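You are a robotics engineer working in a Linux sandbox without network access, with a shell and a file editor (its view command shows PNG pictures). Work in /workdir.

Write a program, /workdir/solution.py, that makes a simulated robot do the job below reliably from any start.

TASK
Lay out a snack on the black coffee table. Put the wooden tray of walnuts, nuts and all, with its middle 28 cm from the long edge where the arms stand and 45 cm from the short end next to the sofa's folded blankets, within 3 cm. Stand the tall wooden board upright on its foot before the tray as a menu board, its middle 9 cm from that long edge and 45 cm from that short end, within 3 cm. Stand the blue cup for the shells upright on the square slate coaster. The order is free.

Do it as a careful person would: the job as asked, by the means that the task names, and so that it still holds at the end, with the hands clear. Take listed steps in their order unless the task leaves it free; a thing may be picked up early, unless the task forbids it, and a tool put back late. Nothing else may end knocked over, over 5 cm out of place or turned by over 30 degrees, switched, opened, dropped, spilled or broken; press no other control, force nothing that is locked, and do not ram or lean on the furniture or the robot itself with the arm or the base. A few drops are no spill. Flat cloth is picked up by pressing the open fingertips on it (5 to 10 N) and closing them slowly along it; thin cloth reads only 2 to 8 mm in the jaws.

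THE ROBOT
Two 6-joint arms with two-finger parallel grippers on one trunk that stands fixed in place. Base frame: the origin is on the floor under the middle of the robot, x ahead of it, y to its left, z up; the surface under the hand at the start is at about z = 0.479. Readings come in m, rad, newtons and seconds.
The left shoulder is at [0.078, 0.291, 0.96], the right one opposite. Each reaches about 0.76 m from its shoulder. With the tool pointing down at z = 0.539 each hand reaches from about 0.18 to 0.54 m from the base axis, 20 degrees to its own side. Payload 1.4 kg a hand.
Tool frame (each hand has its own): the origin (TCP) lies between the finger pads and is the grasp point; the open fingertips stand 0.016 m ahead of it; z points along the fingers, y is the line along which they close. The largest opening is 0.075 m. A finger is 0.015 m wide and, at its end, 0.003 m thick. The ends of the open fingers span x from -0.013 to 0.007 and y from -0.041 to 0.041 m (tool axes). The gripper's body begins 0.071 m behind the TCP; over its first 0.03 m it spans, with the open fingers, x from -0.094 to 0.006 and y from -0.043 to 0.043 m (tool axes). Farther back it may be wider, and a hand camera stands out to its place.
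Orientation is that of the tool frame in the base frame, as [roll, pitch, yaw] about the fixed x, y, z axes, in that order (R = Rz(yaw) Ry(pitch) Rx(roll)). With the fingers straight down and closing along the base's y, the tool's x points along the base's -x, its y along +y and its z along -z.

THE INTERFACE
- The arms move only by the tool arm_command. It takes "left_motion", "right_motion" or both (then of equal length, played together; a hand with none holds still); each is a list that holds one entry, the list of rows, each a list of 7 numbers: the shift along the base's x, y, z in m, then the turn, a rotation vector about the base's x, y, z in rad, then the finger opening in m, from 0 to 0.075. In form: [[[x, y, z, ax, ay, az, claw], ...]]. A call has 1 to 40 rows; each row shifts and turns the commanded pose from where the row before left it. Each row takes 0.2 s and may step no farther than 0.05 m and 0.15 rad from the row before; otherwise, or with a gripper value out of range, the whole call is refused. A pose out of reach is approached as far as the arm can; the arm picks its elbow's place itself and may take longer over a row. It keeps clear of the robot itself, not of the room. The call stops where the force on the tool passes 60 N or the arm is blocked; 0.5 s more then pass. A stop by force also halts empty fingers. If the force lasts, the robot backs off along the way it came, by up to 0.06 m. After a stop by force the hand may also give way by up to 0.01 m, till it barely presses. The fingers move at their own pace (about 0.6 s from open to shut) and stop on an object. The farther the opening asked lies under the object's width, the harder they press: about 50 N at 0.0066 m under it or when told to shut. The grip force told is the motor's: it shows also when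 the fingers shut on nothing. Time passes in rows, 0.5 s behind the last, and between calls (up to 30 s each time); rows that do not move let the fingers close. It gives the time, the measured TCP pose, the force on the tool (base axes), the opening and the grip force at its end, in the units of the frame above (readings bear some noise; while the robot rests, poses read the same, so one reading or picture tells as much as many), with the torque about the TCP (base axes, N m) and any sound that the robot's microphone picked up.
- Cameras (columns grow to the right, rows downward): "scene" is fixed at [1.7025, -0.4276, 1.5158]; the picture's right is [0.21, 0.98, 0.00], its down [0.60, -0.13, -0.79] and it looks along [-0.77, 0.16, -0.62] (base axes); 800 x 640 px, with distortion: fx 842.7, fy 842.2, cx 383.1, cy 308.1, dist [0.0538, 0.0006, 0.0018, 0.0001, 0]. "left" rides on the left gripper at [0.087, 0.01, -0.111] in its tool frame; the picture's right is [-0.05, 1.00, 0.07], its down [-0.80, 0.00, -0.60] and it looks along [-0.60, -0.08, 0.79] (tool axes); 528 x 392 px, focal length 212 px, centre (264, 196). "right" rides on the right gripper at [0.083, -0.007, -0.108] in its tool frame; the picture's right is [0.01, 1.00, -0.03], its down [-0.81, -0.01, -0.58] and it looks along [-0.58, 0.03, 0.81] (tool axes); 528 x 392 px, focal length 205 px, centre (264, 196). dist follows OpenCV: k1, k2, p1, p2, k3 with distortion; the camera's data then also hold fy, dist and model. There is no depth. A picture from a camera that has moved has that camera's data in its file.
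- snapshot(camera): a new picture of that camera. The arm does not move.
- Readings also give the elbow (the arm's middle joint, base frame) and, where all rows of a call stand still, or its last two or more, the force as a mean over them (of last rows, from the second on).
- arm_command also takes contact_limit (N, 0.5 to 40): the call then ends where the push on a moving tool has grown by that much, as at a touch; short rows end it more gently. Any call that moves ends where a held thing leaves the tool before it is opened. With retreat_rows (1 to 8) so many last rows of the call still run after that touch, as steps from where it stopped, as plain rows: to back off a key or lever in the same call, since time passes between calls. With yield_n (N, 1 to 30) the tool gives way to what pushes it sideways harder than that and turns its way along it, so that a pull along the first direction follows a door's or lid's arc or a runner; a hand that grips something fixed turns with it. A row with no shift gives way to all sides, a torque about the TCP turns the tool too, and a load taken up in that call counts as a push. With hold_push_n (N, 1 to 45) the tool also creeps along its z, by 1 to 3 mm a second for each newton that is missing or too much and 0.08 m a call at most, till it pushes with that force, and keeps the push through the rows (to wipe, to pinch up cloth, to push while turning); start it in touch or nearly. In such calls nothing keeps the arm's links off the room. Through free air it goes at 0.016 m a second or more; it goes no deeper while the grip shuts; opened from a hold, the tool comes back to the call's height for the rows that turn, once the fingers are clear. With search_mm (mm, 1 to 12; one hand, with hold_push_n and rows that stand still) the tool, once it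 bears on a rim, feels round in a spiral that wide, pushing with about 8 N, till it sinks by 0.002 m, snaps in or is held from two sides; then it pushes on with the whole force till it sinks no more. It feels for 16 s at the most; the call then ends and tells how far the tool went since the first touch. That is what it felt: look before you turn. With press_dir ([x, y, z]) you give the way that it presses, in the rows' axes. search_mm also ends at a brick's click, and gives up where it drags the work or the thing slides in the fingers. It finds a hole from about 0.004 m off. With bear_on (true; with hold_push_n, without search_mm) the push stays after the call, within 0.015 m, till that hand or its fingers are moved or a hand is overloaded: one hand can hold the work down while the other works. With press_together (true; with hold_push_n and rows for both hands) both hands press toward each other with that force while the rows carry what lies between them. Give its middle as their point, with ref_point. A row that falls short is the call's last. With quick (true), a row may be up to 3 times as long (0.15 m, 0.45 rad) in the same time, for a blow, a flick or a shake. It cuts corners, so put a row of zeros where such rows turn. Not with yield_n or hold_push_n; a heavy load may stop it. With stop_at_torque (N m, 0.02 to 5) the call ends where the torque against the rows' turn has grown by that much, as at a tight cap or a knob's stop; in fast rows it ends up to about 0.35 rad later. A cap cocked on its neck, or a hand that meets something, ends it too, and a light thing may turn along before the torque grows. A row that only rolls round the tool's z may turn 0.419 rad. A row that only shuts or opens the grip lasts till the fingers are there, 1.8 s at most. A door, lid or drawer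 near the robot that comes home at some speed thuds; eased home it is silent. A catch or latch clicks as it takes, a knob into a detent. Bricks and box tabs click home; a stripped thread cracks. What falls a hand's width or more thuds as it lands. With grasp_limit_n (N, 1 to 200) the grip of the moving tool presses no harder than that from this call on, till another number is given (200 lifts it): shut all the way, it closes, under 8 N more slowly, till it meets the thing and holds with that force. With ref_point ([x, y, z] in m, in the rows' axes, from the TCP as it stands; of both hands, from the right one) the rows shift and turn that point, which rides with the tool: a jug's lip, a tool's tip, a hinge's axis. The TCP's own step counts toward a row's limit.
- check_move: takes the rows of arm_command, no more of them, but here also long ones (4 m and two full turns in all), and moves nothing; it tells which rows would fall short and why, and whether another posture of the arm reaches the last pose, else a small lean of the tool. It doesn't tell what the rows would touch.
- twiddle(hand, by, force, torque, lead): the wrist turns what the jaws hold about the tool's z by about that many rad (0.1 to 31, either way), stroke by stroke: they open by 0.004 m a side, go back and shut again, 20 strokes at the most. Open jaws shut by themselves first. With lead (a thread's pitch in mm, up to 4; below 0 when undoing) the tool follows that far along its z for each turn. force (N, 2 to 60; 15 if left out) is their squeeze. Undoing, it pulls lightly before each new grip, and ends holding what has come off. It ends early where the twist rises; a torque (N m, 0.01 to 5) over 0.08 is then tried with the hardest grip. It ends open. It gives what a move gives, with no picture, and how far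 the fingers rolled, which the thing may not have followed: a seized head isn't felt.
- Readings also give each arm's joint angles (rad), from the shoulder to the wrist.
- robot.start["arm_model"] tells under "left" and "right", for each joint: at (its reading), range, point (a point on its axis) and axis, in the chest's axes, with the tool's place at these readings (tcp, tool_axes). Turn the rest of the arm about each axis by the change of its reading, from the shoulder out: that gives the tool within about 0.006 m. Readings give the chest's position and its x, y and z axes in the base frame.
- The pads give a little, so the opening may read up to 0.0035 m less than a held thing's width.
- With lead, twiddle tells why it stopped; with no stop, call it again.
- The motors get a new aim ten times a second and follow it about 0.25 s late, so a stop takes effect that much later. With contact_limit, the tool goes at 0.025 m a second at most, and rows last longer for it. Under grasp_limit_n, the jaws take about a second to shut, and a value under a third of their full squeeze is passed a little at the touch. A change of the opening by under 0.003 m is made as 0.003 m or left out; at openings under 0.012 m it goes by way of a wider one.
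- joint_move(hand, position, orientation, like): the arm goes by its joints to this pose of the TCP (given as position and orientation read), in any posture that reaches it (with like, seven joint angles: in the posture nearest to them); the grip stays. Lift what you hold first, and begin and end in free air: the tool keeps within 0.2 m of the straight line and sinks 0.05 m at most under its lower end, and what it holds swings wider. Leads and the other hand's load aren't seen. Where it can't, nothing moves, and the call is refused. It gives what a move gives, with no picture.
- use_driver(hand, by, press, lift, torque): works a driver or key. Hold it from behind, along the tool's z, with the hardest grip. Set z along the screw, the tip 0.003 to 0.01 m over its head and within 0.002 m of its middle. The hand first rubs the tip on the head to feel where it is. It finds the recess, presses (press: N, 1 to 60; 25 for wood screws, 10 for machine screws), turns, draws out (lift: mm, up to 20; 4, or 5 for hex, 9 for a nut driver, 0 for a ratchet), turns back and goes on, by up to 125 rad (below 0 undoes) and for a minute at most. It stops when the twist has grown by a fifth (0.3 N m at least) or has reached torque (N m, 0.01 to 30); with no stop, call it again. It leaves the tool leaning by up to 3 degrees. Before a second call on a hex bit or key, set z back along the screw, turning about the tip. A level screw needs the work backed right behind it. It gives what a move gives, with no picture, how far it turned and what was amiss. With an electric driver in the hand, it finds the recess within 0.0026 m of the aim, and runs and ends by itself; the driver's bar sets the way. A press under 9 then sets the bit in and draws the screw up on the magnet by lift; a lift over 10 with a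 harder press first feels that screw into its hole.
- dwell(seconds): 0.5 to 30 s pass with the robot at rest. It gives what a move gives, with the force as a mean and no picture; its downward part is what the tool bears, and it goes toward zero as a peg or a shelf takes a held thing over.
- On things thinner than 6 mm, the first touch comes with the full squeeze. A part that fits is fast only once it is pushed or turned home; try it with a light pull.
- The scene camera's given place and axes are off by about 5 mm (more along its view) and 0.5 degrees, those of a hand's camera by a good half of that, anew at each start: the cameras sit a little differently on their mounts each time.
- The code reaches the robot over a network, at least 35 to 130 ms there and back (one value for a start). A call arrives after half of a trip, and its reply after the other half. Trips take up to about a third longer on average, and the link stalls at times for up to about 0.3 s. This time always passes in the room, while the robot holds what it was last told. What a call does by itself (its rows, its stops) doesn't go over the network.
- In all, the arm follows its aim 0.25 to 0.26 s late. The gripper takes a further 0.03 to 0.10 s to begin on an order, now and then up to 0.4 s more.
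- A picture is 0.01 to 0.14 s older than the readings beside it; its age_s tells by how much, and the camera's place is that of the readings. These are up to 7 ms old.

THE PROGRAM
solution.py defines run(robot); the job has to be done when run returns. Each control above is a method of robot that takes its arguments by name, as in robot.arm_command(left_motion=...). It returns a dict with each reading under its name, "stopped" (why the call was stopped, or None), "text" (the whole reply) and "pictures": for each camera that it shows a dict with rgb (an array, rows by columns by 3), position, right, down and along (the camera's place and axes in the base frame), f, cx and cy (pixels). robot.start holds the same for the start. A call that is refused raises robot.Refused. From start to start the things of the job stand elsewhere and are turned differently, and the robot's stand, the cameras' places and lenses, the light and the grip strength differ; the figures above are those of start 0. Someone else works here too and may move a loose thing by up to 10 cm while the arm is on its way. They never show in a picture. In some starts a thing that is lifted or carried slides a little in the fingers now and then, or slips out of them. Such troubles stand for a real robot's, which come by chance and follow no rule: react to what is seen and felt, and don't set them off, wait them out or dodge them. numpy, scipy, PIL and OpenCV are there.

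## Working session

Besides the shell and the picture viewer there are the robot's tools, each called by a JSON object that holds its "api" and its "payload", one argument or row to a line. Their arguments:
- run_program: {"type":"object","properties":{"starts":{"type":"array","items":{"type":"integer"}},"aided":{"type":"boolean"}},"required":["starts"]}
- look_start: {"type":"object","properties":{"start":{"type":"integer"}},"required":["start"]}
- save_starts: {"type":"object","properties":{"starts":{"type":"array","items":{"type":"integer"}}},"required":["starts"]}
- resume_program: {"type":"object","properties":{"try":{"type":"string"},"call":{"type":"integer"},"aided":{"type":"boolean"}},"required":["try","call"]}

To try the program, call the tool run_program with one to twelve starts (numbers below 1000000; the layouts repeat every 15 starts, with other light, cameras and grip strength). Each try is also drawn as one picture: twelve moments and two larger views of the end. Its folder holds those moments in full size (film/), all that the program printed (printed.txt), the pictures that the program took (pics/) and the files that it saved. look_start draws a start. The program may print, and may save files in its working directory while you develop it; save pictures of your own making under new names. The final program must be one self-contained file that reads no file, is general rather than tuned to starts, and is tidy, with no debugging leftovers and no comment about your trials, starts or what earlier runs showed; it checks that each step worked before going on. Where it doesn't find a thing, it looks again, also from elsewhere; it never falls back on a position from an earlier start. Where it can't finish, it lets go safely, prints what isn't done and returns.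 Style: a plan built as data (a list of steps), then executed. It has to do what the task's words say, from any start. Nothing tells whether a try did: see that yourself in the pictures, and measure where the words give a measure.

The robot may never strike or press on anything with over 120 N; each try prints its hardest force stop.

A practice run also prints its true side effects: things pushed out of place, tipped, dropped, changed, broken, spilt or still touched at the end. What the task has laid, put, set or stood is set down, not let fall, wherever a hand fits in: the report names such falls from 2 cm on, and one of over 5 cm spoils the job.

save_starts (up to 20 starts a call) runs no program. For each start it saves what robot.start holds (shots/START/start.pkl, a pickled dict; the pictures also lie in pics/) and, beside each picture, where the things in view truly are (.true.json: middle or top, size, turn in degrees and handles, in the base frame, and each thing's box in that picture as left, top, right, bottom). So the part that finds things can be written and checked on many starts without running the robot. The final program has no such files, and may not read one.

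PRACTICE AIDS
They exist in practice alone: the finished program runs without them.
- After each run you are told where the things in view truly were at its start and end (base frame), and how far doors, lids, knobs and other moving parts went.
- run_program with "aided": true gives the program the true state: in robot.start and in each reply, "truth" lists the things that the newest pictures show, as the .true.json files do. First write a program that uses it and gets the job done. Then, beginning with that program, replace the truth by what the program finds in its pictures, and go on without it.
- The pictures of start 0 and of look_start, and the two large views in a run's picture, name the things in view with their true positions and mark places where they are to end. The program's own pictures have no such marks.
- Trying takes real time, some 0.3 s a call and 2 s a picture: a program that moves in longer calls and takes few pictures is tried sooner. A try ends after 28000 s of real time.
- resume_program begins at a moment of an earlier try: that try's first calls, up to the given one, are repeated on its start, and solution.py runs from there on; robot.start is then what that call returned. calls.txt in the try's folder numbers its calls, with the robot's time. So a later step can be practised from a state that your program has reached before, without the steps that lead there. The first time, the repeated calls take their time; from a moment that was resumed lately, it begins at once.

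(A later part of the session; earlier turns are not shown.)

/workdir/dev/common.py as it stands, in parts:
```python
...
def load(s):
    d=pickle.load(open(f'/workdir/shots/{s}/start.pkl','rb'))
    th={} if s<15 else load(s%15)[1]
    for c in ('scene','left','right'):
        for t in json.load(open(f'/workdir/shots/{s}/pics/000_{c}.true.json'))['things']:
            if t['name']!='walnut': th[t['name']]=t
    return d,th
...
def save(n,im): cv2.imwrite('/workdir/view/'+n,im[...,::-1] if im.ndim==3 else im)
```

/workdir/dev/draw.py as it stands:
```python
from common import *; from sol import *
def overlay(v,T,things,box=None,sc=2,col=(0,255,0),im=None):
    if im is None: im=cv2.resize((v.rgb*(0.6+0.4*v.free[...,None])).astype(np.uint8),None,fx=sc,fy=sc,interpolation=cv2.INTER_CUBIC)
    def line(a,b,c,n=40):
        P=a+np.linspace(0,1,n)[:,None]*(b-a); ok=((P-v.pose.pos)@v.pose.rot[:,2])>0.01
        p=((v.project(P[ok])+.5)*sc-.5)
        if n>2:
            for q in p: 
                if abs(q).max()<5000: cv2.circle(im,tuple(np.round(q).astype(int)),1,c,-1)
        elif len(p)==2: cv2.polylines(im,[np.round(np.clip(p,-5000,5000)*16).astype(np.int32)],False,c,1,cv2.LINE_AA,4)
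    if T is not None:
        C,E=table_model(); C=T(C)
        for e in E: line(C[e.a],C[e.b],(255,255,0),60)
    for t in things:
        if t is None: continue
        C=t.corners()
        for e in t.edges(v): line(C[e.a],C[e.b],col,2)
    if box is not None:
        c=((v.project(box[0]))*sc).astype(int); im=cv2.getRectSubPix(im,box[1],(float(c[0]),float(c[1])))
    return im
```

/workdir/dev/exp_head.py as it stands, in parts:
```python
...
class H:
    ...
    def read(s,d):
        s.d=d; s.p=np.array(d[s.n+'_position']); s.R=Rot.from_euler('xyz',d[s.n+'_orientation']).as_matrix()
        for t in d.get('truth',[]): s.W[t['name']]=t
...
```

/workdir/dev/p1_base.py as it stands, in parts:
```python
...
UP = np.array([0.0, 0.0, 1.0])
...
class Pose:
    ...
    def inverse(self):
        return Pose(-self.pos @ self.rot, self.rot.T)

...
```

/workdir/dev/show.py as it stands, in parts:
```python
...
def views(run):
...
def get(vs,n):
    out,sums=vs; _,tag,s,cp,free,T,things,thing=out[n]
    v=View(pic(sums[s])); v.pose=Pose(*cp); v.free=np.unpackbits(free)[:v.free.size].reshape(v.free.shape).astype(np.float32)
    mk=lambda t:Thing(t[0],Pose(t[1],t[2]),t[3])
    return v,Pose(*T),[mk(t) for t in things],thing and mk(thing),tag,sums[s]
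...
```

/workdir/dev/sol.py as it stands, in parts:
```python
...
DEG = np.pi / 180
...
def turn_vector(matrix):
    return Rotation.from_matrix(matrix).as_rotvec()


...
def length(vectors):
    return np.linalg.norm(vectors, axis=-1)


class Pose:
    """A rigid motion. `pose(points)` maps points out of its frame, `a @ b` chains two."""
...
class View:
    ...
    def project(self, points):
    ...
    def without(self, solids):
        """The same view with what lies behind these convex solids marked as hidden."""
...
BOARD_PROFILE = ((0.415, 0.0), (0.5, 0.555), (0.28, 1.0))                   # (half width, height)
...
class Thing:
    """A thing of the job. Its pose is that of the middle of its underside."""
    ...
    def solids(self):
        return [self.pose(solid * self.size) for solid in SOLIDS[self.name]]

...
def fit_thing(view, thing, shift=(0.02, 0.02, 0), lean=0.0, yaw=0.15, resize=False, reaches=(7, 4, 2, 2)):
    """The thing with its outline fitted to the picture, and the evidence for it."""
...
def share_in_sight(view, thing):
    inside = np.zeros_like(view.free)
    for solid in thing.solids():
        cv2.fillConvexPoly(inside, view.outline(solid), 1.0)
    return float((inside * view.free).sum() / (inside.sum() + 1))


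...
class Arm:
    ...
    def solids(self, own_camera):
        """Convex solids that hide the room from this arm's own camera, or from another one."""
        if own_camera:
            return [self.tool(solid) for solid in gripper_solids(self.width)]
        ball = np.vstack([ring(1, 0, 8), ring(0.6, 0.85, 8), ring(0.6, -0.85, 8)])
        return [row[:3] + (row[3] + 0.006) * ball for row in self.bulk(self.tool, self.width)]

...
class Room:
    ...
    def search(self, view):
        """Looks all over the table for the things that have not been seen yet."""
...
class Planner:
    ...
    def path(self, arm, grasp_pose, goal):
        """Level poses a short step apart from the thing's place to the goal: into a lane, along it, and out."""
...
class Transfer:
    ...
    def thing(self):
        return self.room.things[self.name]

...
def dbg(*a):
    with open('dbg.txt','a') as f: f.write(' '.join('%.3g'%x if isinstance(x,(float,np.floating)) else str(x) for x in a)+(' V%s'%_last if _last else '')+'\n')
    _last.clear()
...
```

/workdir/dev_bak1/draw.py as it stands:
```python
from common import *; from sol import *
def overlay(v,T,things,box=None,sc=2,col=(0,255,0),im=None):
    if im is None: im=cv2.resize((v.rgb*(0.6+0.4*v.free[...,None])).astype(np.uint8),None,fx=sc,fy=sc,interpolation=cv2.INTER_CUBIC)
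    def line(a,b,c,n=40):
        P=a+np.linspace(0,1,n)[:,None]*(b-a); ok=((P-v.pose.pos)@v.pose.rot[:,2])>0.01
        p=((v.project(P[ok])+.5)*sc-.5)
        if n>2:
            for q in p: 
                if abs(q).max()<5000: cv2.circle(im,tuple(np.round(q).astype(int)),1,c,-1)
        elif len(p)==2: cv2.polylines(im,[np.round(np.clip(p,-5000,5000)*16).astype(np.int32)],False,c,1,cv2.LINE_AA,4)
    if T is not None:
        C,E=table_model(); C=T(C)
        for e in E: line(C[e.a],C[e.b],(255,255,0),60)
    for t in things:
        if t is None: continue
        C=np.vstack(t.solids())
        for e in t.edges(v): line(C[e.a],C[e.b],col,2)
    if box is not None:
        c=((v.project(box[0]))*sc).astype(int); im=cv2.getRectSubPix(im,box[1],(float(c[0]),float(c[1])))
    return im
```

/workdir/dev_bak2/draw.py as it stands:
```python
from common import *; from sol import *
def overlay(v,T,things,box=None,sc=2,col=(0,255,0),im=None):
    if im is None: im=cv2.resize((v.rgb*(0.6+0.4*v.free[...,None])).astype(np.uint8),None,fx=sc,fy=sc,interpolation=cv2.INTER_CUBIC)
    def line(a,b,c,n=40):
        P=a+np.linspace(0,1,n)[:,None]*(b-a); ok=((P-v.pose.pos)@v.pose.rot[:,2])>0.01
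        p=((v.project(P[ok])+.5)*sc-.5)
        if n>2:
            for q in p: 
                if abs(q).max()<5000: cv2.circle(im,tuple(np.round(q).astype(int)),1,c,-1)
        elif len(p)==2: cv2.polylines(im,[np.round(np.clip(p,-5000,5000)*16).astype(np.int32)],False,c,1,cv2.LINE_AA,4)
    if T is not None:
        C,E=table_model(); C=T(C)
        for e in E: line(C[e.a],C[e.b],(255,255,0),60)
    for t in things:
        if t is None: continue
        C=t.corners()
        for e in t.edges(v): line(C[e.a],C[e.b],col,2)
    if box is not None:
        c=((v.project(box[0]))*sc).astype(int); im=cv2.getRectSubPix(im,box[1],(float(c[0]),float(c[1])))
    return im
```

```bash
cd /workdir; cut -c1-170 runs/012_start12/dbg.txt | awk '/STEP cup/{p=1} /STEP board/{p=0} p' | head -90; grep "doubt\|lost" runs/012_start12/dbg.txt
```

```text
STEP cup miss 174 V[34]
direct 0.0068 right 0
 plan cup right [-196.9  -54.1    5.9] False [  7.7 -33.   78.4] 14.3 [82, 63]
  loc [-15.8  -6.3  13.8] [-1.4 -4.6 -0.6] [36.1 36.2 36.3 33.1] V[35]
  sight [-1.4 -0.3  0.1] 0.118 0.409 V[37]
  loc [-12.4  -5.5  12.1] [-1.6 -4.9 -0.2] [35.7 35.1]
  sight [ 1.6  0.1 -0.1] 0.143 0.397 V[39]
  miss [ 0.8 -0.2  0.8]
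  * shut t 142 w 6.6 est [-317.7 -175.5   44.6] tilt 0.7 TRUE [-305.5 -179.3   46. ] tilt 6 low -1
  lift [-4.  -1.5 -3.1] [-0.   0.6  0.1]
  lift [-3.  -0.6 -1.3] [-0.1  0.2  0.2]
  loc [-12.1  -5.2  12.1] [-1.7 -4.6 -0.5] [33.3 33.2] V[40]
  held [17.1  4.7  3.1] [ 4.1 -4.3 -0. ] 0.413 V[42]
  base [1.8 0.4 0. ] 0.227
  * watch t 144 w 6.6 est [-310.4 -174.2   63.7] tilt 5.5 TRUE [-309.5 -179.7   63. ] tilt 5 low 17
route [[-308.0, -171.0, -0.0], [-308.0, -171.0, -0.0], [-308.0, -171.0, -0.0], [-197.0, -54.0, -0.0]] 0.294 0.295
  step [8.8 0.7 6.5] 1.21
  step [5.9 1.6 6.4] 1.06
  step [6.1 2.7 6.1] 0.98
doubt coaster 0.736 0.1 0.663 (array([-164.7,  -20. ,    0. ]), 0.6474952216793277)
  loc [-11.5  -3.5  12.1] [-0.9 -4.4 -0.3] [39.6 39.5] V[43]
  held [-11.5  -5.8 -26.3] [-0.5  3.5  0. ] 0.361 V[45]
  base [3.3 0.5 0. ] 0.688
  * watch t 150 w 3.5 est [-226.4  -83.7   47. ] tilt 2.9 TRUE [-226.2  -88.    43. ] tilt 0 low 0
route [[-229.0, -83.0, 0.0], [-229.0, -83.0, 0.0], [-229.0, -83.0, 0.0], [-161.0, -19.0, 0.0]] 0.217 0.234
  * low t 155 w 3.5 est [-233.4  -85.7   46.2] tilt 0.5 TRUE [-235.2  -88.8   44. ] tilt 1 low 0
  feel [ 2.8 -0.5  3.1] 0.8 [-2.3, -0.2, 5.4]
  * set t 161 w 3.5 est [-224.9  -83.8   46.7] tilt 0.4 TRUE [-227.4  -85.1   44. ] tilt 2 low -1
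  * free t 166 w 33.6 est [-224.7  -83.6   43.5] tilt 0.0 TRUE [-227.4  -85.1   43. ] tilt 0 low 0
## cup: the cup has slid in the fingers; looking again
STEP cup miss 86.6 V[46]
direct 0.661 right 0
 plan cup right [-164.8  -20.     5.9] False [-31.3  13.5  78.9] 14.3 [69, 32]
  loc [-10.7  -5.1  12.6] [-1.1 -4.4 -0.3] [39.2 39.5 39.1 22.4] V[47]
  sight [-0.5 -0.1  0.1] 0.334 0.57 V[49]
  loc [-10.3  -7.4  13.1] [-1.4 -4.7 -0.5] [38.8 38.7]
  sight [-0.1 -0.2  0. ] 0.543 0.559 V[51]
  miss [0.8 0.6 1.7]
  * shut t 189 w 11.2 est [-227.3  -79.3   44.9] tilt 0.8 TRUE [-225.3  -74.9   44. ] tilt 2 low 0
  lift [-4.4 -2.2 -3.7] [-0.2  0.8 -0. ]
  lift [-1.3 -1.  -0.4] [-0.   0.4 -0.1]
  loc [-10.9  -5.8  13.1] [-1.2 -4.2 -0.4] [38.3 38.6] V[52]
  held [5.7 8.5 2.7] [-1.7 -2.5  0. ] 0.497 V[54]
  base [-0.7  2.2  0. ] 0.119
  * watch t 192 w 11.2 est [-226.8  -70.5   68.8] tilt 2.2 TRUE [-227.2  -76.1   67. ] tilt 2 low 22
route [[-225.0, -72.0, 0.0], [-225.0, -72.0, 0.0], [-225.0, -72.0, 0.0], [-165.0, -20.0, 0.0]] 0.188 0.197
  step [10.5  3.3 10.7] 2.04
  step [ 1.  -0.7 -0.3] 0.325
  loc [ -7.6 -10.   13.1] [ 0.5 -3.8 -1.6] [35.3 35.4] V[55]
  held [0.5 0.2 0.1] [ 0.  -0.3  0. ] 0.411 V[57]
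  base [12.5  2.5  0. ] 0.672
  * watch t 196 w 11.2 est [-160.3  -23.9   66.4] tilt 1.9 TRUE [-164.1  -28.4   64. ] tilt 1 low 20
  * low t 199 w 11.2 est [-152.9  -14.4   59.2] tilt 0.6 TRUE [-156.1  -17.7   54. ] tilt 0 low 10
  feel [4.6 1.5 4.8] 0.4 [-5.1, -1.7, 5.6]
  * set t 204 w 11.2 est [-147.1  -14.2   55.8] tilt 0.5 TRUE [-150.3  -15.2   49. ] tilt 1 low 6
  * free t 208 w 34.3 est [-147.   -13.9   50. ] tilt 0.0 TRUE [-155.1  -17.6   49. ] tilt 0 low 6
STEP cup miss 5.97 V[58]
doubt coaster 0.736 0.1 0.663 (array([-164.7,  -20. ,    0. ]), 0.6474952216793277)
```

```bash
cd /workdir; awk '$1>138 && $1<168' runs/012_start12/moves.txt | cut -c1-150; for r in runs/012*; do echo $r; grep "  held" $r/dbg.txt | awk '{gsub(/[\[\]]/," "); if ($4<-3 || $4>4) print}' | cut -c1-100; grep -A1 "doubt\|lost" $r/dbg.txt | cut -c1-150; done; cd dev; python3 show.py 012_start12 37 39 42 45
```

```text
139.4 right n6 read-cmd [ 1.7 -1.8  3.3] [-0.2  0.   0.1] lee 79 F [0.4, 0.2, 3.4] w 33.6 | 
141.6 right n6 read-cmd [ 4.2 -1.3  3.6] [-0.1 -0.7 -0. ] lee 79 F [0.9, 0.2, 1.2] w 6.6 | 
143.4 right n6 read-cmd [-7.8 -2.5 -5.7] [-0.3  1.1  0.1] lee 88 F [0.5, 0.6, -6.2] w 6.6 | 
144.2 right n1 read-cmd [-10.   -2.8  -6.2] [-0.4  1.2  0.3] lee 89 F [-0.5, -0.9, -5.3] w 6.6 | 
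147.1 right n7 read-cmd [-1.7 -2.4 -0.7] [0.1 0.1 0.1] lee 86 F [-2.1, -0.5, -0.2] w 3.5 | 
148.7 right n5 read-cmd [ 3.6 -1.3  5. ] [ 0.7 -0.6  0.3] lee 79 F [-2.3, -1.3, 2.7] w 3.5 | 
150.5 right n6 read-cmd [ 9.1  0.9 10.1] [ 1.  -1.4  0.3] lee 70 F [-3.3, -3.1, 6.0] w 3.5 | 
152.8 right n4 read-cmd [ 5.9 -0.9  5.2] [ 0.5 -0.2  0. ] lee 75 F [2.8, 0.8, 3.0] w 3.5 | 
153.6 right n1 read-cmd [ 1.9 -2.2  1.9] [ 0.2  0.1 -0.1] lee 77 F [1.5, -0.4, 1.9] w 3.5 | 
154.4 right n1 read-cmd [-1.7 -3.5 -1.4] [-0.   0.5 -0.1] lee 78 F [1.4, 0.3, -0.1] w 3.5 | 
155.2 right n1 read-cmd [-5.2 -4.8 -4.6] [-0.2  0.8 -0.2] lee 78 F [2.9, 0.1, -1.5] w 3.5 | 
156.7 right n4 read-cmd [-5.8 -5.1 -0.8] [-0.4  1.  -0.3] lee 77 F [-2.0, -1.2, 0.7] w 3.5 | 
158.0 right n4 read-cmd [ 2.1 -0.5  6.9] [ 0.1 -0.2 -0.1] lee 75 F [0.0, 0.5, 2.8] w 3.5 | 
159.4 right n4 read-cmd [ 2.8 -0.5 10.1] [ 0.1 -0.2 -0.1] lee 73 F [-2.3, -0.2, 5.4] w 3.5 | 
160.8 right n4 read-cmd [ 0.4 -0.4  2.1] [ 0.1 -0.3 -0.1] lee 76 F [-2.3, 0.7, 1.6] w 3.5 | 
163.1 right n7 read-cmd [ 0.3 -0.4  2.1] [ 0.1 -0.3 -0.2] lee 76 F [-0.7, 0.7, 1.5] w 33.6 | 
164.3 right n3 read-cmd [ 0.3 -0.4  2.1] [ 0.1 -0.3 -0.2] lee 76 F [-1.4, 0.2, 1.3] w 33.6 | 
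166.3 right n7 read-cmd [-1.2 -1.5 -4.8] [-0.1  0.3 -0. ] lee 99 F [2.5, 1.2, -2.2] w 33.6 | 
runs/012_start12
  held   0.3  0.5 -3.3    1.8 -0.3  0.2  0.57 V 32 
  held  -11.5  -5.8 -26.3   -0.5  3.5  0.   0.361 V 45 
  held  -0.4 -4.2 -5.7   -0.2  0.   0.2  0.519 V 73 
doubt coaster 0.736 0.1 0.663 (array([-164.7,  -20. ,    0. ]), 0.6474952216793277)
  loc [-11.5  -3.5  12.1] [-0.9 -4.4 -0.3] [39.6 39.5] V[43]
runs/012_start2
  held  -2.   3.  -9.9   0.6 0.2 0.3  0.303 V 49 
  held   2.3 -2.  -6.4   -0.2 -0.2 -0.3  0.333 V 52 
doubt cup 0.999 0.0214 0.494 (array([-259.5, -210.3,    0. ]), 0.5236223021641583)
STEP cup miss 192 V[25]
runs/012_start3
  held   0.8 -1.6 -7.     0.5 -0.  -0.1  0.356 V 49 
runs/012_start4
runs/012_start6
doubt coaster 0.444 0.228 0.672 (array([-301. , -108.6,    0. ]), 0.41608093660904283)
  loc [ -3.  -15.1  -4.1] [ 2.   2.9 -5.9] [40.2 40.2] V[12]
--
doubt coaster 0.999 0.299 0.672 (array([-254.3,  -70.1,    0. ]), 0.621387167695691)
  loc [ -0.6 -14.9  -4.1] [ 0.8  3.2 -5.5] [39.9 39.9] V[15]
runs/012_start7
  held   1.1  2.4 -6.     0.3 -0.2  0.1  0.572 V 55 
doubt cup 0.999 0.000914 0.549 (array([-116.2, -200.4,    0. ]), 0.4924793555012333)
STEP cup miss 198 V[28]
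--
doubt cup 0.966 0.353 0.549 (array([-116. , -200.8,    0. ]), 0.3812692407099944)
  loc [0.7 2.3 0.9] [0.1 1.6 3.4] [35.7 35.3 35.6 35.6] V[29]
```

View /workdir/view/show.png

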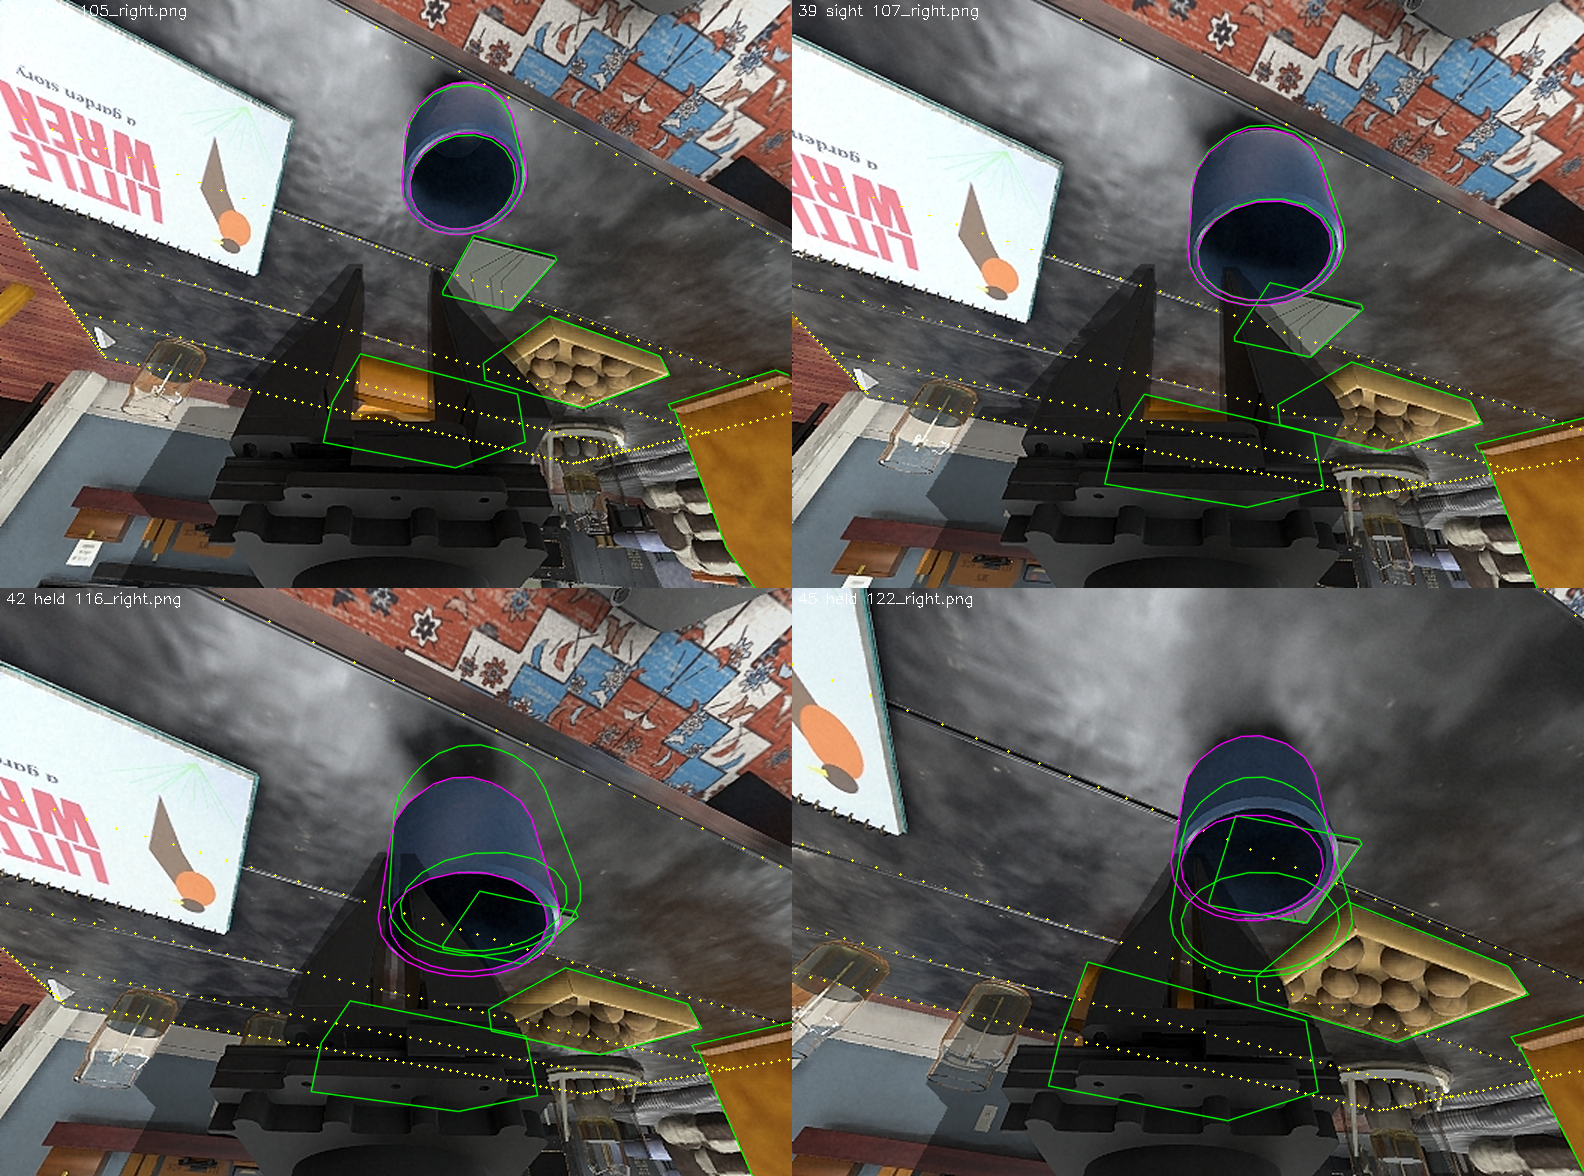

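```bash
cd /workdir/dev; cat > t_cup.py <<'E'
import glob,pickle,sys,re
from sol import *
import sol
P=sol._print
M=np.column_stack([[0.01,1,-0.03],[-0.81,-0.01,-0.58],[-0.58,0.03,0.81]])
for run in sorted(sum([glob.glob(f'/workdir/runs/{a}*') for a in sys.argv[1:]],[])):
    f=open(run+'/views.pkl','rb'); prev=None; out=''
    L=open(run+'/dbg.txt').read()
    while True:
        try: n,tag,s,cp,free,T,things,thing=pickle.load(f)
        except EOFError: break
        if not thing or thing[0]!='cup': continue
        if tag=='held':
            a=Thing('cup',Pose(*thing[1:3]),thing[3]); b=[Thing('cup',Pose(*t[1:3]),t[3]) for t in things if t[0]=='cup'][0]
            R=cp[1]@M.T; side=np.sign(((b.top-cp[0])@R)[1])
            w=re.search(r'V\[%d\]\n(?:  base.*\n)?  \* watch t \S+ w (\S+)'%n,L)
            if prev=='sight': out+='\n  '+run[-12:]+' side %d shift %s rot %s'%(side,(a.top-b.top)@R*1000*(1,side,1),turn_vector(a.pose.rot@b.pose.rot.T)@R/DEG*(side,1,side))+' w '+(w[1] if w else '?')
            elif length(a.top-b.top)>.002: out+=' then %s w %s'%((a.top-b.top)@R*1000,w and w[1])
        prev=tag
    P(out[1:])
E
python3 t_cup.py 011 012; cd ..; for s in 2 4 6; do cut -c1-150 runs/012_start$s/dbg.txt | awk '/STEP cup/{p=1} /STEP board/{p=0} p' | grep -v "step\|lift\|route" | tail -15; done
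```

```text
  /011_start14 side 1 shift [-0.5 -3.9  1. ] rot [-0.4  0.7  0. ] w 6.7
  s/011_start8 side -1 shift [-5.8 -4.4  2.5] rot [ 1.1  1.  -0.5] w 3.8
  /012_start12 side 1 shift [-10.   -4.6  -0.2] rot [-2.6 -5.2  1.1] w 6.6 then [11.3  0.1 25. ] w 3.5
  /012_start12 side -1 shift [-10.5  -4.7  -0.2] rot [-2.9  0.   0.7] w 11.2
  s/012_start2 side 1 shift [ 1.6 -4.   1.7] rot [ 0.5  0.7 -0.2] w 4.8
  s/012_start3 side 1 shift [-9.5 -3.7  2. ] rot [-2.5  3.   0.9] w 9.3
  s/012_start4 side 1 shift [ 0.5 -3.8  0.7] rot [-0.4  0.3  0.1] w 8
  s/012_start6 side -1 shift [-3.9 -4.  -0.4] rot [-3.4 -2.8  1. ] w 9.1
  s/012_start7 side 1 shift [ 0.7 -3.7  0.5] rot [-0.3  0.3  0.1] w 7.8
  base [ 6.8 -3.1  0. ] 0.793
  * watch t 110 w 4.8 est [-267.  -216.4   55.9] tilt 1.2 TRUE [-265.5 -217.    56. ] tilt 2 low 11
  loc [-4.9 -0.6 -5.6] [ 0.1 -7.2 -5.6] [24.  24.5] V[34]
  held [-0.  -0.1 -0. ] [-0.  0. -0.] 0.601 V[36]
  base [-1.3 -2.6  0. ] 0.525
  * watch t 116 w 4.6 est [-253.3 -120.8   65.9] tilt 1.5 TRUE [-250.7 -127.8   66. ] tilt 1 low 23
  loc [-5.7 -2.8 -5.6] [ 2.3 -5.  -4.8] [28.8 34.6] V[37]
  held [ 0.1  0.1 -0.3] [ 0.   0.2 -0. ] 0.583 V[39]
  base [ 6.4 -2.9  0. ] 0.629
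  * watch t 122 w 4.6 est [-225.5  -24.2   68.2] tilt 3.5 TRUE [-223.6  -27.7   66. ] tilt 4 low 21
  * low t 124 w 4.6 est [-222.5  -22.1   56.5] tilt 0.5 TRUE [-220.8  -24.5   55. ] tilt 1 low 11
  feel [ 0.8 -0.6  1.3] 0.1 [-4.3, -1.5, 9.3]
  * set t 130 w 4.6 est [-220.9  -23.6   50.4] tilt 0.5 TRUE [-219.8  -24.4   49. ] tilt 1 low 5
  * free t 134 w 33.7 est [-221.3  -23.7   49. ] tilt 0.0 TRUE [-217.1  -20.2   48. ] tilt 0 low 5
STEP cup miss 13.4 V[40]
  miss [-2.2  0.6  0.6]
  * shut t 90.8 w 8 est [-297.5 -167.7   42. ] tilt 0.5 TRUE [-297. -169.   42.] tilt 1 low 0
  loc [-4.5  4.4 -1.6] [1.3 3.2 1.2] [31.5 30.1] V[28]
  held [-0.9 -3.2 -0.2] [ 0.5  0.3 -0. ] 0.547 V[30]
  base [10.4 -0.2  0. ] 0.623
  * watch t 92.7 w 8 est [-295.7 -166.9   62.3] tilt 1.0 TRUE [-297. -169.   62.] tilt 1 low 19
  loc [-16.   -5.7  -1.6] [0.  3.7 1. ] [20.6 27.1] V[31]
  held [ 0.4 -0.2  0.2] [-0.1 -0.4  0. ] 0.462 V[33]
  base [0.2 0.  0. ] 0.623
  * watch t 98.9 w 8 est [-250.7  -62.3   68. ] tilt 1.4 TRUE [-243.7  -63.8   67. ] tilt 1 low 24
  * low t 101 w 8 est [-254.   -51.8   58.2] tilt 0.6 TRUE [-245.7  -54.    58. ] tilt 1 low 15
  feel [ 3.1 -0.4 -1.1] 0.4 [-2.5, 0.3, 7.7]
  * set t 106 w 8 est [-250.1  -50.4   47.8] tilt 0.2 TRUE [-242.   -50.6   47. ] tilt 0 low 5
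  * free t 110 w 34.1 est [-250.   -50.5   48.2] tilt 0.0 TRUE [-242.1  -49.6   47. ] tilt 0 low 5
STEP cup miss 13.2 V[34]
  base [ 6.3 -0.6  0. ] 0.699
  * watch t 98 w 9.1 est [-294.5 -228.7   63.2] tilt 4.4 TRUE [-295.  -227.9   63. ] tilt 5 low 16
  loc [-1.3 -9.  -4.9] [ 2.3  0.3 -5.5] [26.1 33.1] V[31]
  held [ 0.6 -1.1  0.2] [-0.6 -0.4  0. ] 0.538 V[33]
  base [0.4 0.3 0. ] 0.666
  * watch t 104 w 9.1 est [-270.9 -146.9   66.9] tilt 1.1 TRUE [-271.6 -147.3   67. ] tilt 1 low 23
  loc [-1.5 -9.7 -4.9] [ 2.2  1.  -5.8] [34.5 34.5] V[34]
  held [ 0.5  0.3 -0. ] [ 0.2 -0.3 -0. ] 0.528 V[36]
  base [-0.6 -0.   0. ] 0.618
  * watch t 108 w 9.1 est [-243.7  -70.4   70. ] tilt 0.5 TRUE [-243.3  -72.8   69. ] tilt 0 low 26
  * low t 111 w 9.1 est [-250.4  -72.7   56.2] tilt 0.4 TRUE [-249.3  -74.7   56. ] tilt 1 low 13
  feel [ 1.6 -0.1 -0.6] 0.2 [-1.1, -1.2, 6.9]
  * set t 115 w 9.1 est [-246.1  -71.4   49.1] tilt 0.2 TRUE [-245.3  -73.7   49. ] tilt 0 low 6
  * free t 120 w 34.1 est [-246.1  -71.5   49.3] tilt 0.0 TRUE [-245.3  -73.7   49. ] tilt 0 low 6
STEP cup miss 11.1 V[37]
```

```bash
cd /workdir/dev; cat > t_sc.py <<'E'
from show import *
import re,sol
P=sol._print
def vec(s): return np.array([float(x) for x in s.split()])
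for run in sorted(sum([glob.glob(f'/workdir/runs/{a}*') for a in sys.argv[1:]],[])):
    vs=views(os.path.basename(run)); L=open(run+'/dbg.txt').read(); last=None; out=''
    for n,r in vs[0].items():
        if r[1]!='held': continue
        m=re.search(r'V\[%d\]\n(?:  base.*\n)?  \* watch .*TRUE \[(.*?)\]'%n,L)
        if not m: continue
        t=r[-1]; t=Thing(t[0],Pose(t[1],t[2]),t[3]); v,T,things,_,tag,p=get(vs,n-2); assert tag=='review'
        v=v.without([s for o in things if o.name not in(t.name,'coaster') for s in o.solids()])
        f=fit_thing(v,t,shift=(.01,.01,0),yaw=0,reaches=(9,5,2,2)); c=lambda q:1000*T.inverse()(q.pose(UP*q.size[2]/2))
        tr=vec(m[1])
        if t.name!=last: out+='\n'+run[-7:]+' '+t.name
        last=t.name
        out+=' | %d,%d>%d,%d z%d e%d s%d'%(*(c(t)-tr)[:2].round(),*(c(f)-tr).round(),100*f.evidence,100*share_in_sight(v,t))
    P(out[1:])
E
python3 t_sc.py 012
```

```text
start12 tray | 0,-2>1,4 z2 e66 s93 | -3,10>-1,9 z-5 e70 s93 | -2,7>-1,8 z-8 e71 s95 | -2,7>-1,9 z-5 e73 s94 | 3,5>2,5 z2 e76 s94 | 3,8>3,4 z3 e75 s93
start12 cup | -1,6>0,4 z1 e29 s43 | 0,4>2,4 z4 e26 s40 | 0,6>0,5 z2 e47 s79 | 4,4>0,5 z2 e43 s80
start12 board | 2,10>6,4 z5 e61 s93 | 3,8>5,4 z3 e49 s86 | 2,5>1,8 z0 e60 s92 | 0,4>0,9 z-1 e62 s93 | -1,3>-1,9 z-1 e57 s93
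_start2 tray | 0,1>-1,4 z0 e72 s92 | 0,6>-2,6 z-2 e62 s96 | 1,5>2,4 z0 e71 s97
_start2 cup | -2,1>-1,3 z0 e52 s68 | -3,7>-2,3 z0 e50 s74 | -2,3>2,3 z2 e39 s68
_start2 board | -7,8>-10,11 z-7 e34 s95 | 0,18>-8,16 z-12 e42 s90 | 6,16>-9,22 z-10 e39 s96 | 6,13>-11,17 z-12 e38 s96 | 5,10>-11,14 z-12 e37 s95 | 4,5>4,3 z2 e55 s95 | 4,6>3,3 z2 e55 s95
_start3 tray | 0,9>1,2 z0 e68 s95 | 0,9>1,3 z-1 e75 s96 | -1,7>0,4 z-2 e75 s95 | -2,8>1,2 z0 e72 s94
_start3 cup | 2,-2>2,0 z2 e22 s54 | -1,1>1,0 z2 e30 s67 | 0,4>1,1 z2 e28 s77
_start3 board | 0,4>0,4 z2 e62 s94 | 0,-1>-4,8 z-7 e48 s87 | -3,0>-6,8 z-6 e56 s93 | -2,1>-6,7 z-6 e57 s93 | -1,2>-6,6 z-5 e52 s93
_start4 tray | 2,-4>2,-3 z2 e76 s91 | 1,-2>2,-5 z4 e68 s97 | 1,5>3,-5 z6 e72 s96 | 1,7>4,-6 z7 e67 s96
_start4 cup | 1,2>1,-3 z0 e44 s79 | -7,1>0,-2 z1 e34 s69
_start4 board | 0,4>1,-2 z5 e45 s95 | 2,0>1,-2 z3 e47 s95 | 0,-1>-1,-3 z3 e57 s89 | 0,-3>1,-4 z4 e48 s93 | 1,-2>5,-7 z6 e49 s95
_start6 tray | 2,-4>4,2 z4 e67 s73 | 1,3>3,2 z3 e70 s92 | 1,7>2,1 z4 e75 s92 | 1,7>4,0 z6 e76 s95
_start6 cup | 1,-1>3,0 z0 e46 s77 | 1,0>2,0 z0 e51 s69 | 0,2>3,1 z1 e51 s73
_start6 board | 0,3>-5,4 z-2 e55 s94 | 0,2>-6,2 z-4 e58 s93 | -1,2>-6,2 z-4 e56 s86 | -4,-1>-6,2 z-3 e58 s94 | -2,-4>-2,1 z-2 e61 s95
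_start7 tray | 0,-3>0,1 z1 e64 s93 | 1,-1>2,2 z3 e71 s95 | 2,7>4,0 z5 e73 s95 | 2,7>4,0 z7 e73 s95
_start7 cup | -2,1>-1,0 z1 e26 s33 | 0,3>1,2 z0 e42 s50 | -1,3>0,3 z0 e41 s53
_start7 board | 2,5>4,3 z0 e63 s93 | 2,5>4,5 z1 e61 s93 | -1,6>2,6 z0 e59 s94 | 0,4>2,5 z0 e48 s85 | -1,5>0,6 z1 e58 s93 | -1,6>0,5 z1 e60 s92
```

```bash
cd /workdir; cut -c1-150 runs/012_start2/dbg.txt | awk '/STEP board/{p=1} p' | grep -v "step\|route" | head -50; cd dev; python3 show.py 012_start2 46 49 52 64
```

```text
STEP board miss 286 V[41]
direct 1.54 left 1
 plan board left [-277.1  162.1    0. ] False [ -0.    3.  334.2] 22 [103, 85]
  loc [-4.9  5.4 -1.1] [ 0.  -4.   0.4] [40.1 40.3 41.  41.2] V[42]
  sight [1.  0.1 0.1] 0.0394 0.56 V[44]
  loc [-3.6  4.9 -1.3] [-0.1 -4.   0.3] [42. 42.]
  sight [-3.2  0.1 -0. ] 0.0651 0.505 V[46]
  miss [-0.3 -0.8 -0.5]
  * shut t 159 w 17.6 est [-181.2  425.   179.3] tilt 0.3 TRUE [-175.3  413.8  181. ] tilt 0 low 0
  lift [ -7.6   0.3 -11.6] [-0.   2.2  0.2]
  lift [-1.4 -0.2  0.4] [ 0.1  0.4 -0.1]
  loc [-6.   0.7 -1.3] [ 0.2 -3.5  0.5] [40.1 40.2] V[47]
  held [-2.   3.  -9.9] [0.6 0.2 0.3] 0.303 V[49]
  * watch t 165 w 17.6 est [-186.8  422.6  189.8] tilt 1.5 TRUE [-180.3  414.4  197. ] tilt 1 low 14
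  loc [-6.9  2.  -1.3] [ 0.2 -3.9  0.5] [37.1 37.2] V[50]
  held [ 2.3 -2.  -6.4] [-0.2 -0.2 -0.3] 0.333 V[52]
  * watch t 172 w 17.6 est [-229.5  396.7  193.9] tilt 1.0 TRUE [-230.   378.9  206. ] tilt 1 low 24
  loc [-7.4 -1.8 -1.3] [-0.1 -4.2  0.2] [37.5 37.6] V[53]
  held [-0.6 -4.6  1. ] [-0.4  0.1  0.1] 0.426 V[55]
  * watch t 179 w 17.6 est [-259.5  321.1  202.2] tilt 1.3 TRUE [-265.9  305.2  212. ] tilt 1 low 30
  loc [-7.8 -5.3 -1.3] [-1.8 -3.8  0.5] [38. 38.] V[56]
  held [ 0.1 -4.9 -0.2] [-0.6 -0.  -0.2] 0.393 V[58]
  * watch t 185 w 17.6 est [-275.9  196.9  203.2] tilt 1.8 TRUE [-281.5  183.8  215. ] tilt 1 low 33
  loc [-8.2 -7.4 -1.3] [-2.  -3.6  0.6] [39.3 39.2] V[59]
  held [-0.4 -4.4 -0.3] [-0.6  0.  -0.1] 0.418 V[61]
  * watch t 188 w 17.6 est [-276.6  155.7  205.3] tilt 1.5 TRUE [-281.8  145.7  217. ] tilt 1 low 34
  * low t 191 w 17.6 est [-277.4  161.8  189.1] tilt 0.2 TRUE [-282.2  150.7  201. ] tilt 2 low 15
  feel [-5.1  5.8 -8.3] 0.2 [0.2, 0.7, -1.9]
  * set t 197 w 17.6 est [-286.3  172.   172.6] tilt 1.1 TRUE [-290.7  158.1  185. ] tilt 3 low -2
  * free t 204 w 64.7 est [-288.4  174.6  182.4] tilt 0.0 TRUE [-291.3  166.1  180. ] tilt 0 low 0
STEP board miss 24.2 V[62]
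direct 1.94 left 1
 plan board left [-280.  155.    0.] False [ -0.    3.  340.8] 12 [78, 73]
  loc [ -9.2 -11.5  -1.8] [-2.7 -3.6  0.7] [34.9 34.8 34.8 36.2] V[63]
  sight [-1.  -0.5 -0. ] 0.224 0.56 V[65]
  loc [ -9.6 -11.8  -1.5] [-2.6 -3.6  0.5] [47.7 47.7]
  sight [-0.1 -0.8  0. ] 0.222 0.615 V[67]
  miss [-0.2 -2.1  0.4]
  * shut t 231 w 17.6 est [-289.1  166.8  179. ] tilt 0.3 TRUE [-292.3  166.   180. ] tilt 0 low 0
  lift [ -6.4   4.  -13. ] [ 1.3  1.6 -0.2]
  lift [-2.6  0.3 -3.3] [ 0.4  0.7 -0.1]
  loc [-8.2 -9.5 -1.5] [-2.6 -3.2  0.4] [41.2 41.2] V[68]
  held [0.8 2.1 1.4] [ 0.2 -0.1  0.2] 0.582 V[70]
  * watch t 234 w 17.6 est [-294.1  173.7  201.2] tilt 1.1 TRUE [-298.5  168.6  199. ] tilt 1 low 17
  loc [-8.5 -7.7 -1.5] [-2.7 -3.   0.4] [41.1 41.1] V[71]
  held [-0.1  0.8  0.5] [ 0.1 -0.  -0.1] 0.601 V[73]
  * watch t 237 w 17.6 est [-278.  156.  213.] tilt 1.0 TRUE [-282.1  149.7  211. ] tilt 1 low 29
  * low t 240 w 17.6 est [-279.2  154.9  189.9] tilt 0.1 TRUE [-283.   147.6  188. ] tilt 1 low 7
  feel [ 0.1 -2.   2.7] 0 [0.9, -0.8, 3.3]
  * set t 246 w 17.6 est [-278.7  152.1  182.8] tilt 0.6 TRUE [-281.7  143.7  182. ] tilt 1 low 0
```

View /workdir/view/show.png

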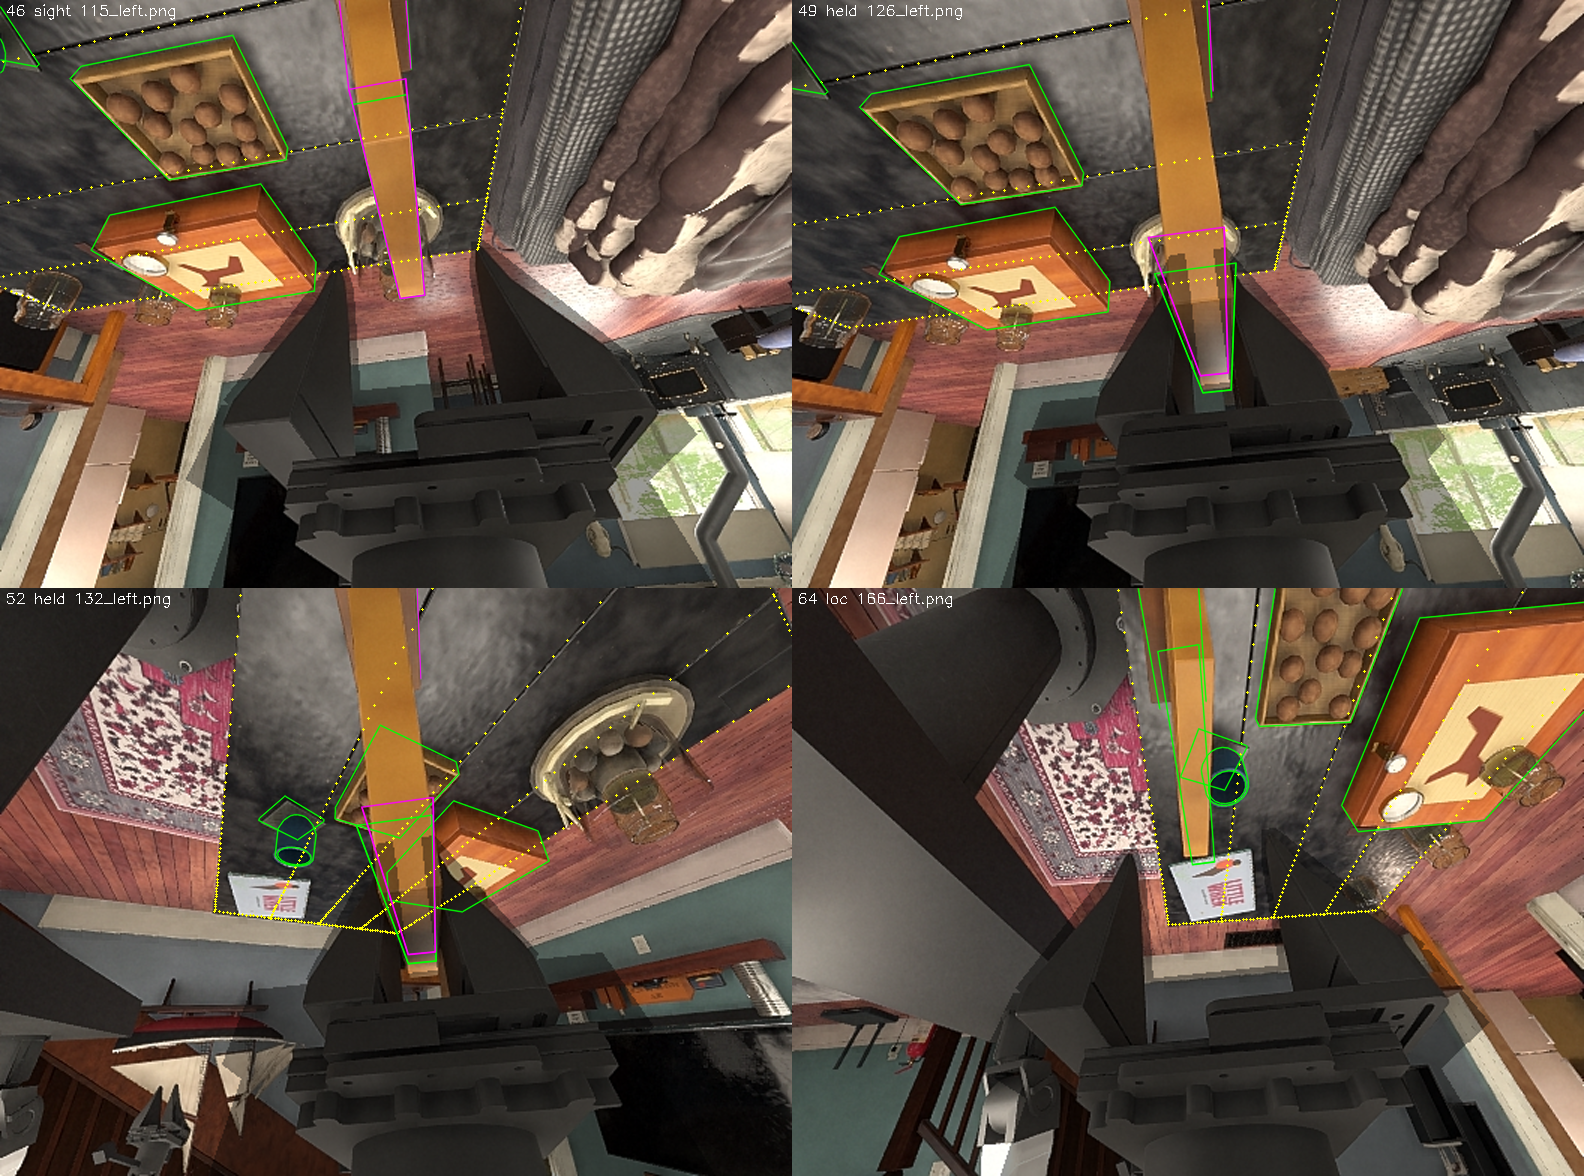

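```bash
cd /workdir/dev; cat > t_b.py <<'E'
from show import *
ims=[]
for r in ('012_start2','012_start3','012_start4','012_start6','012_start7','012_start12'):
    vs=views(r); n=max(k for k,x in vs[0].items() if x[1]=='review'); v,T,things,_,_,_=get(vs,n)
    b=[t for t in things if t.name=='board'][0]
    ys=np.arange(-.14,.14,.001); zs=np.arange(.41,-.05,-.001); Y,Z=np.meshgrid(ys,zs)
    s=np.sign(b.pose.rot[0,0]); P=b.pose(np.stack([0*Y+s*.0095,s*Y,Z],-1))
    im=cv2.remap(v.rgb,v.project(P).astype(np.float32),None,cv2.INTER_CUBIC)
    pts=[(140+1000*h*b.size[1]*k,410-1000*z*b.size[2]) for k in(1,-1) for h,z in BOARD_PROFILE[::k]]
    for p in pts: cv2.circle(im,(int(p[0]),int(p[1])),2,(0,255,0),-1)
    ims.append(im)
save('show.png',np.hstack(ims))
E
python3 t_b.py
```

```text
(no output)
```

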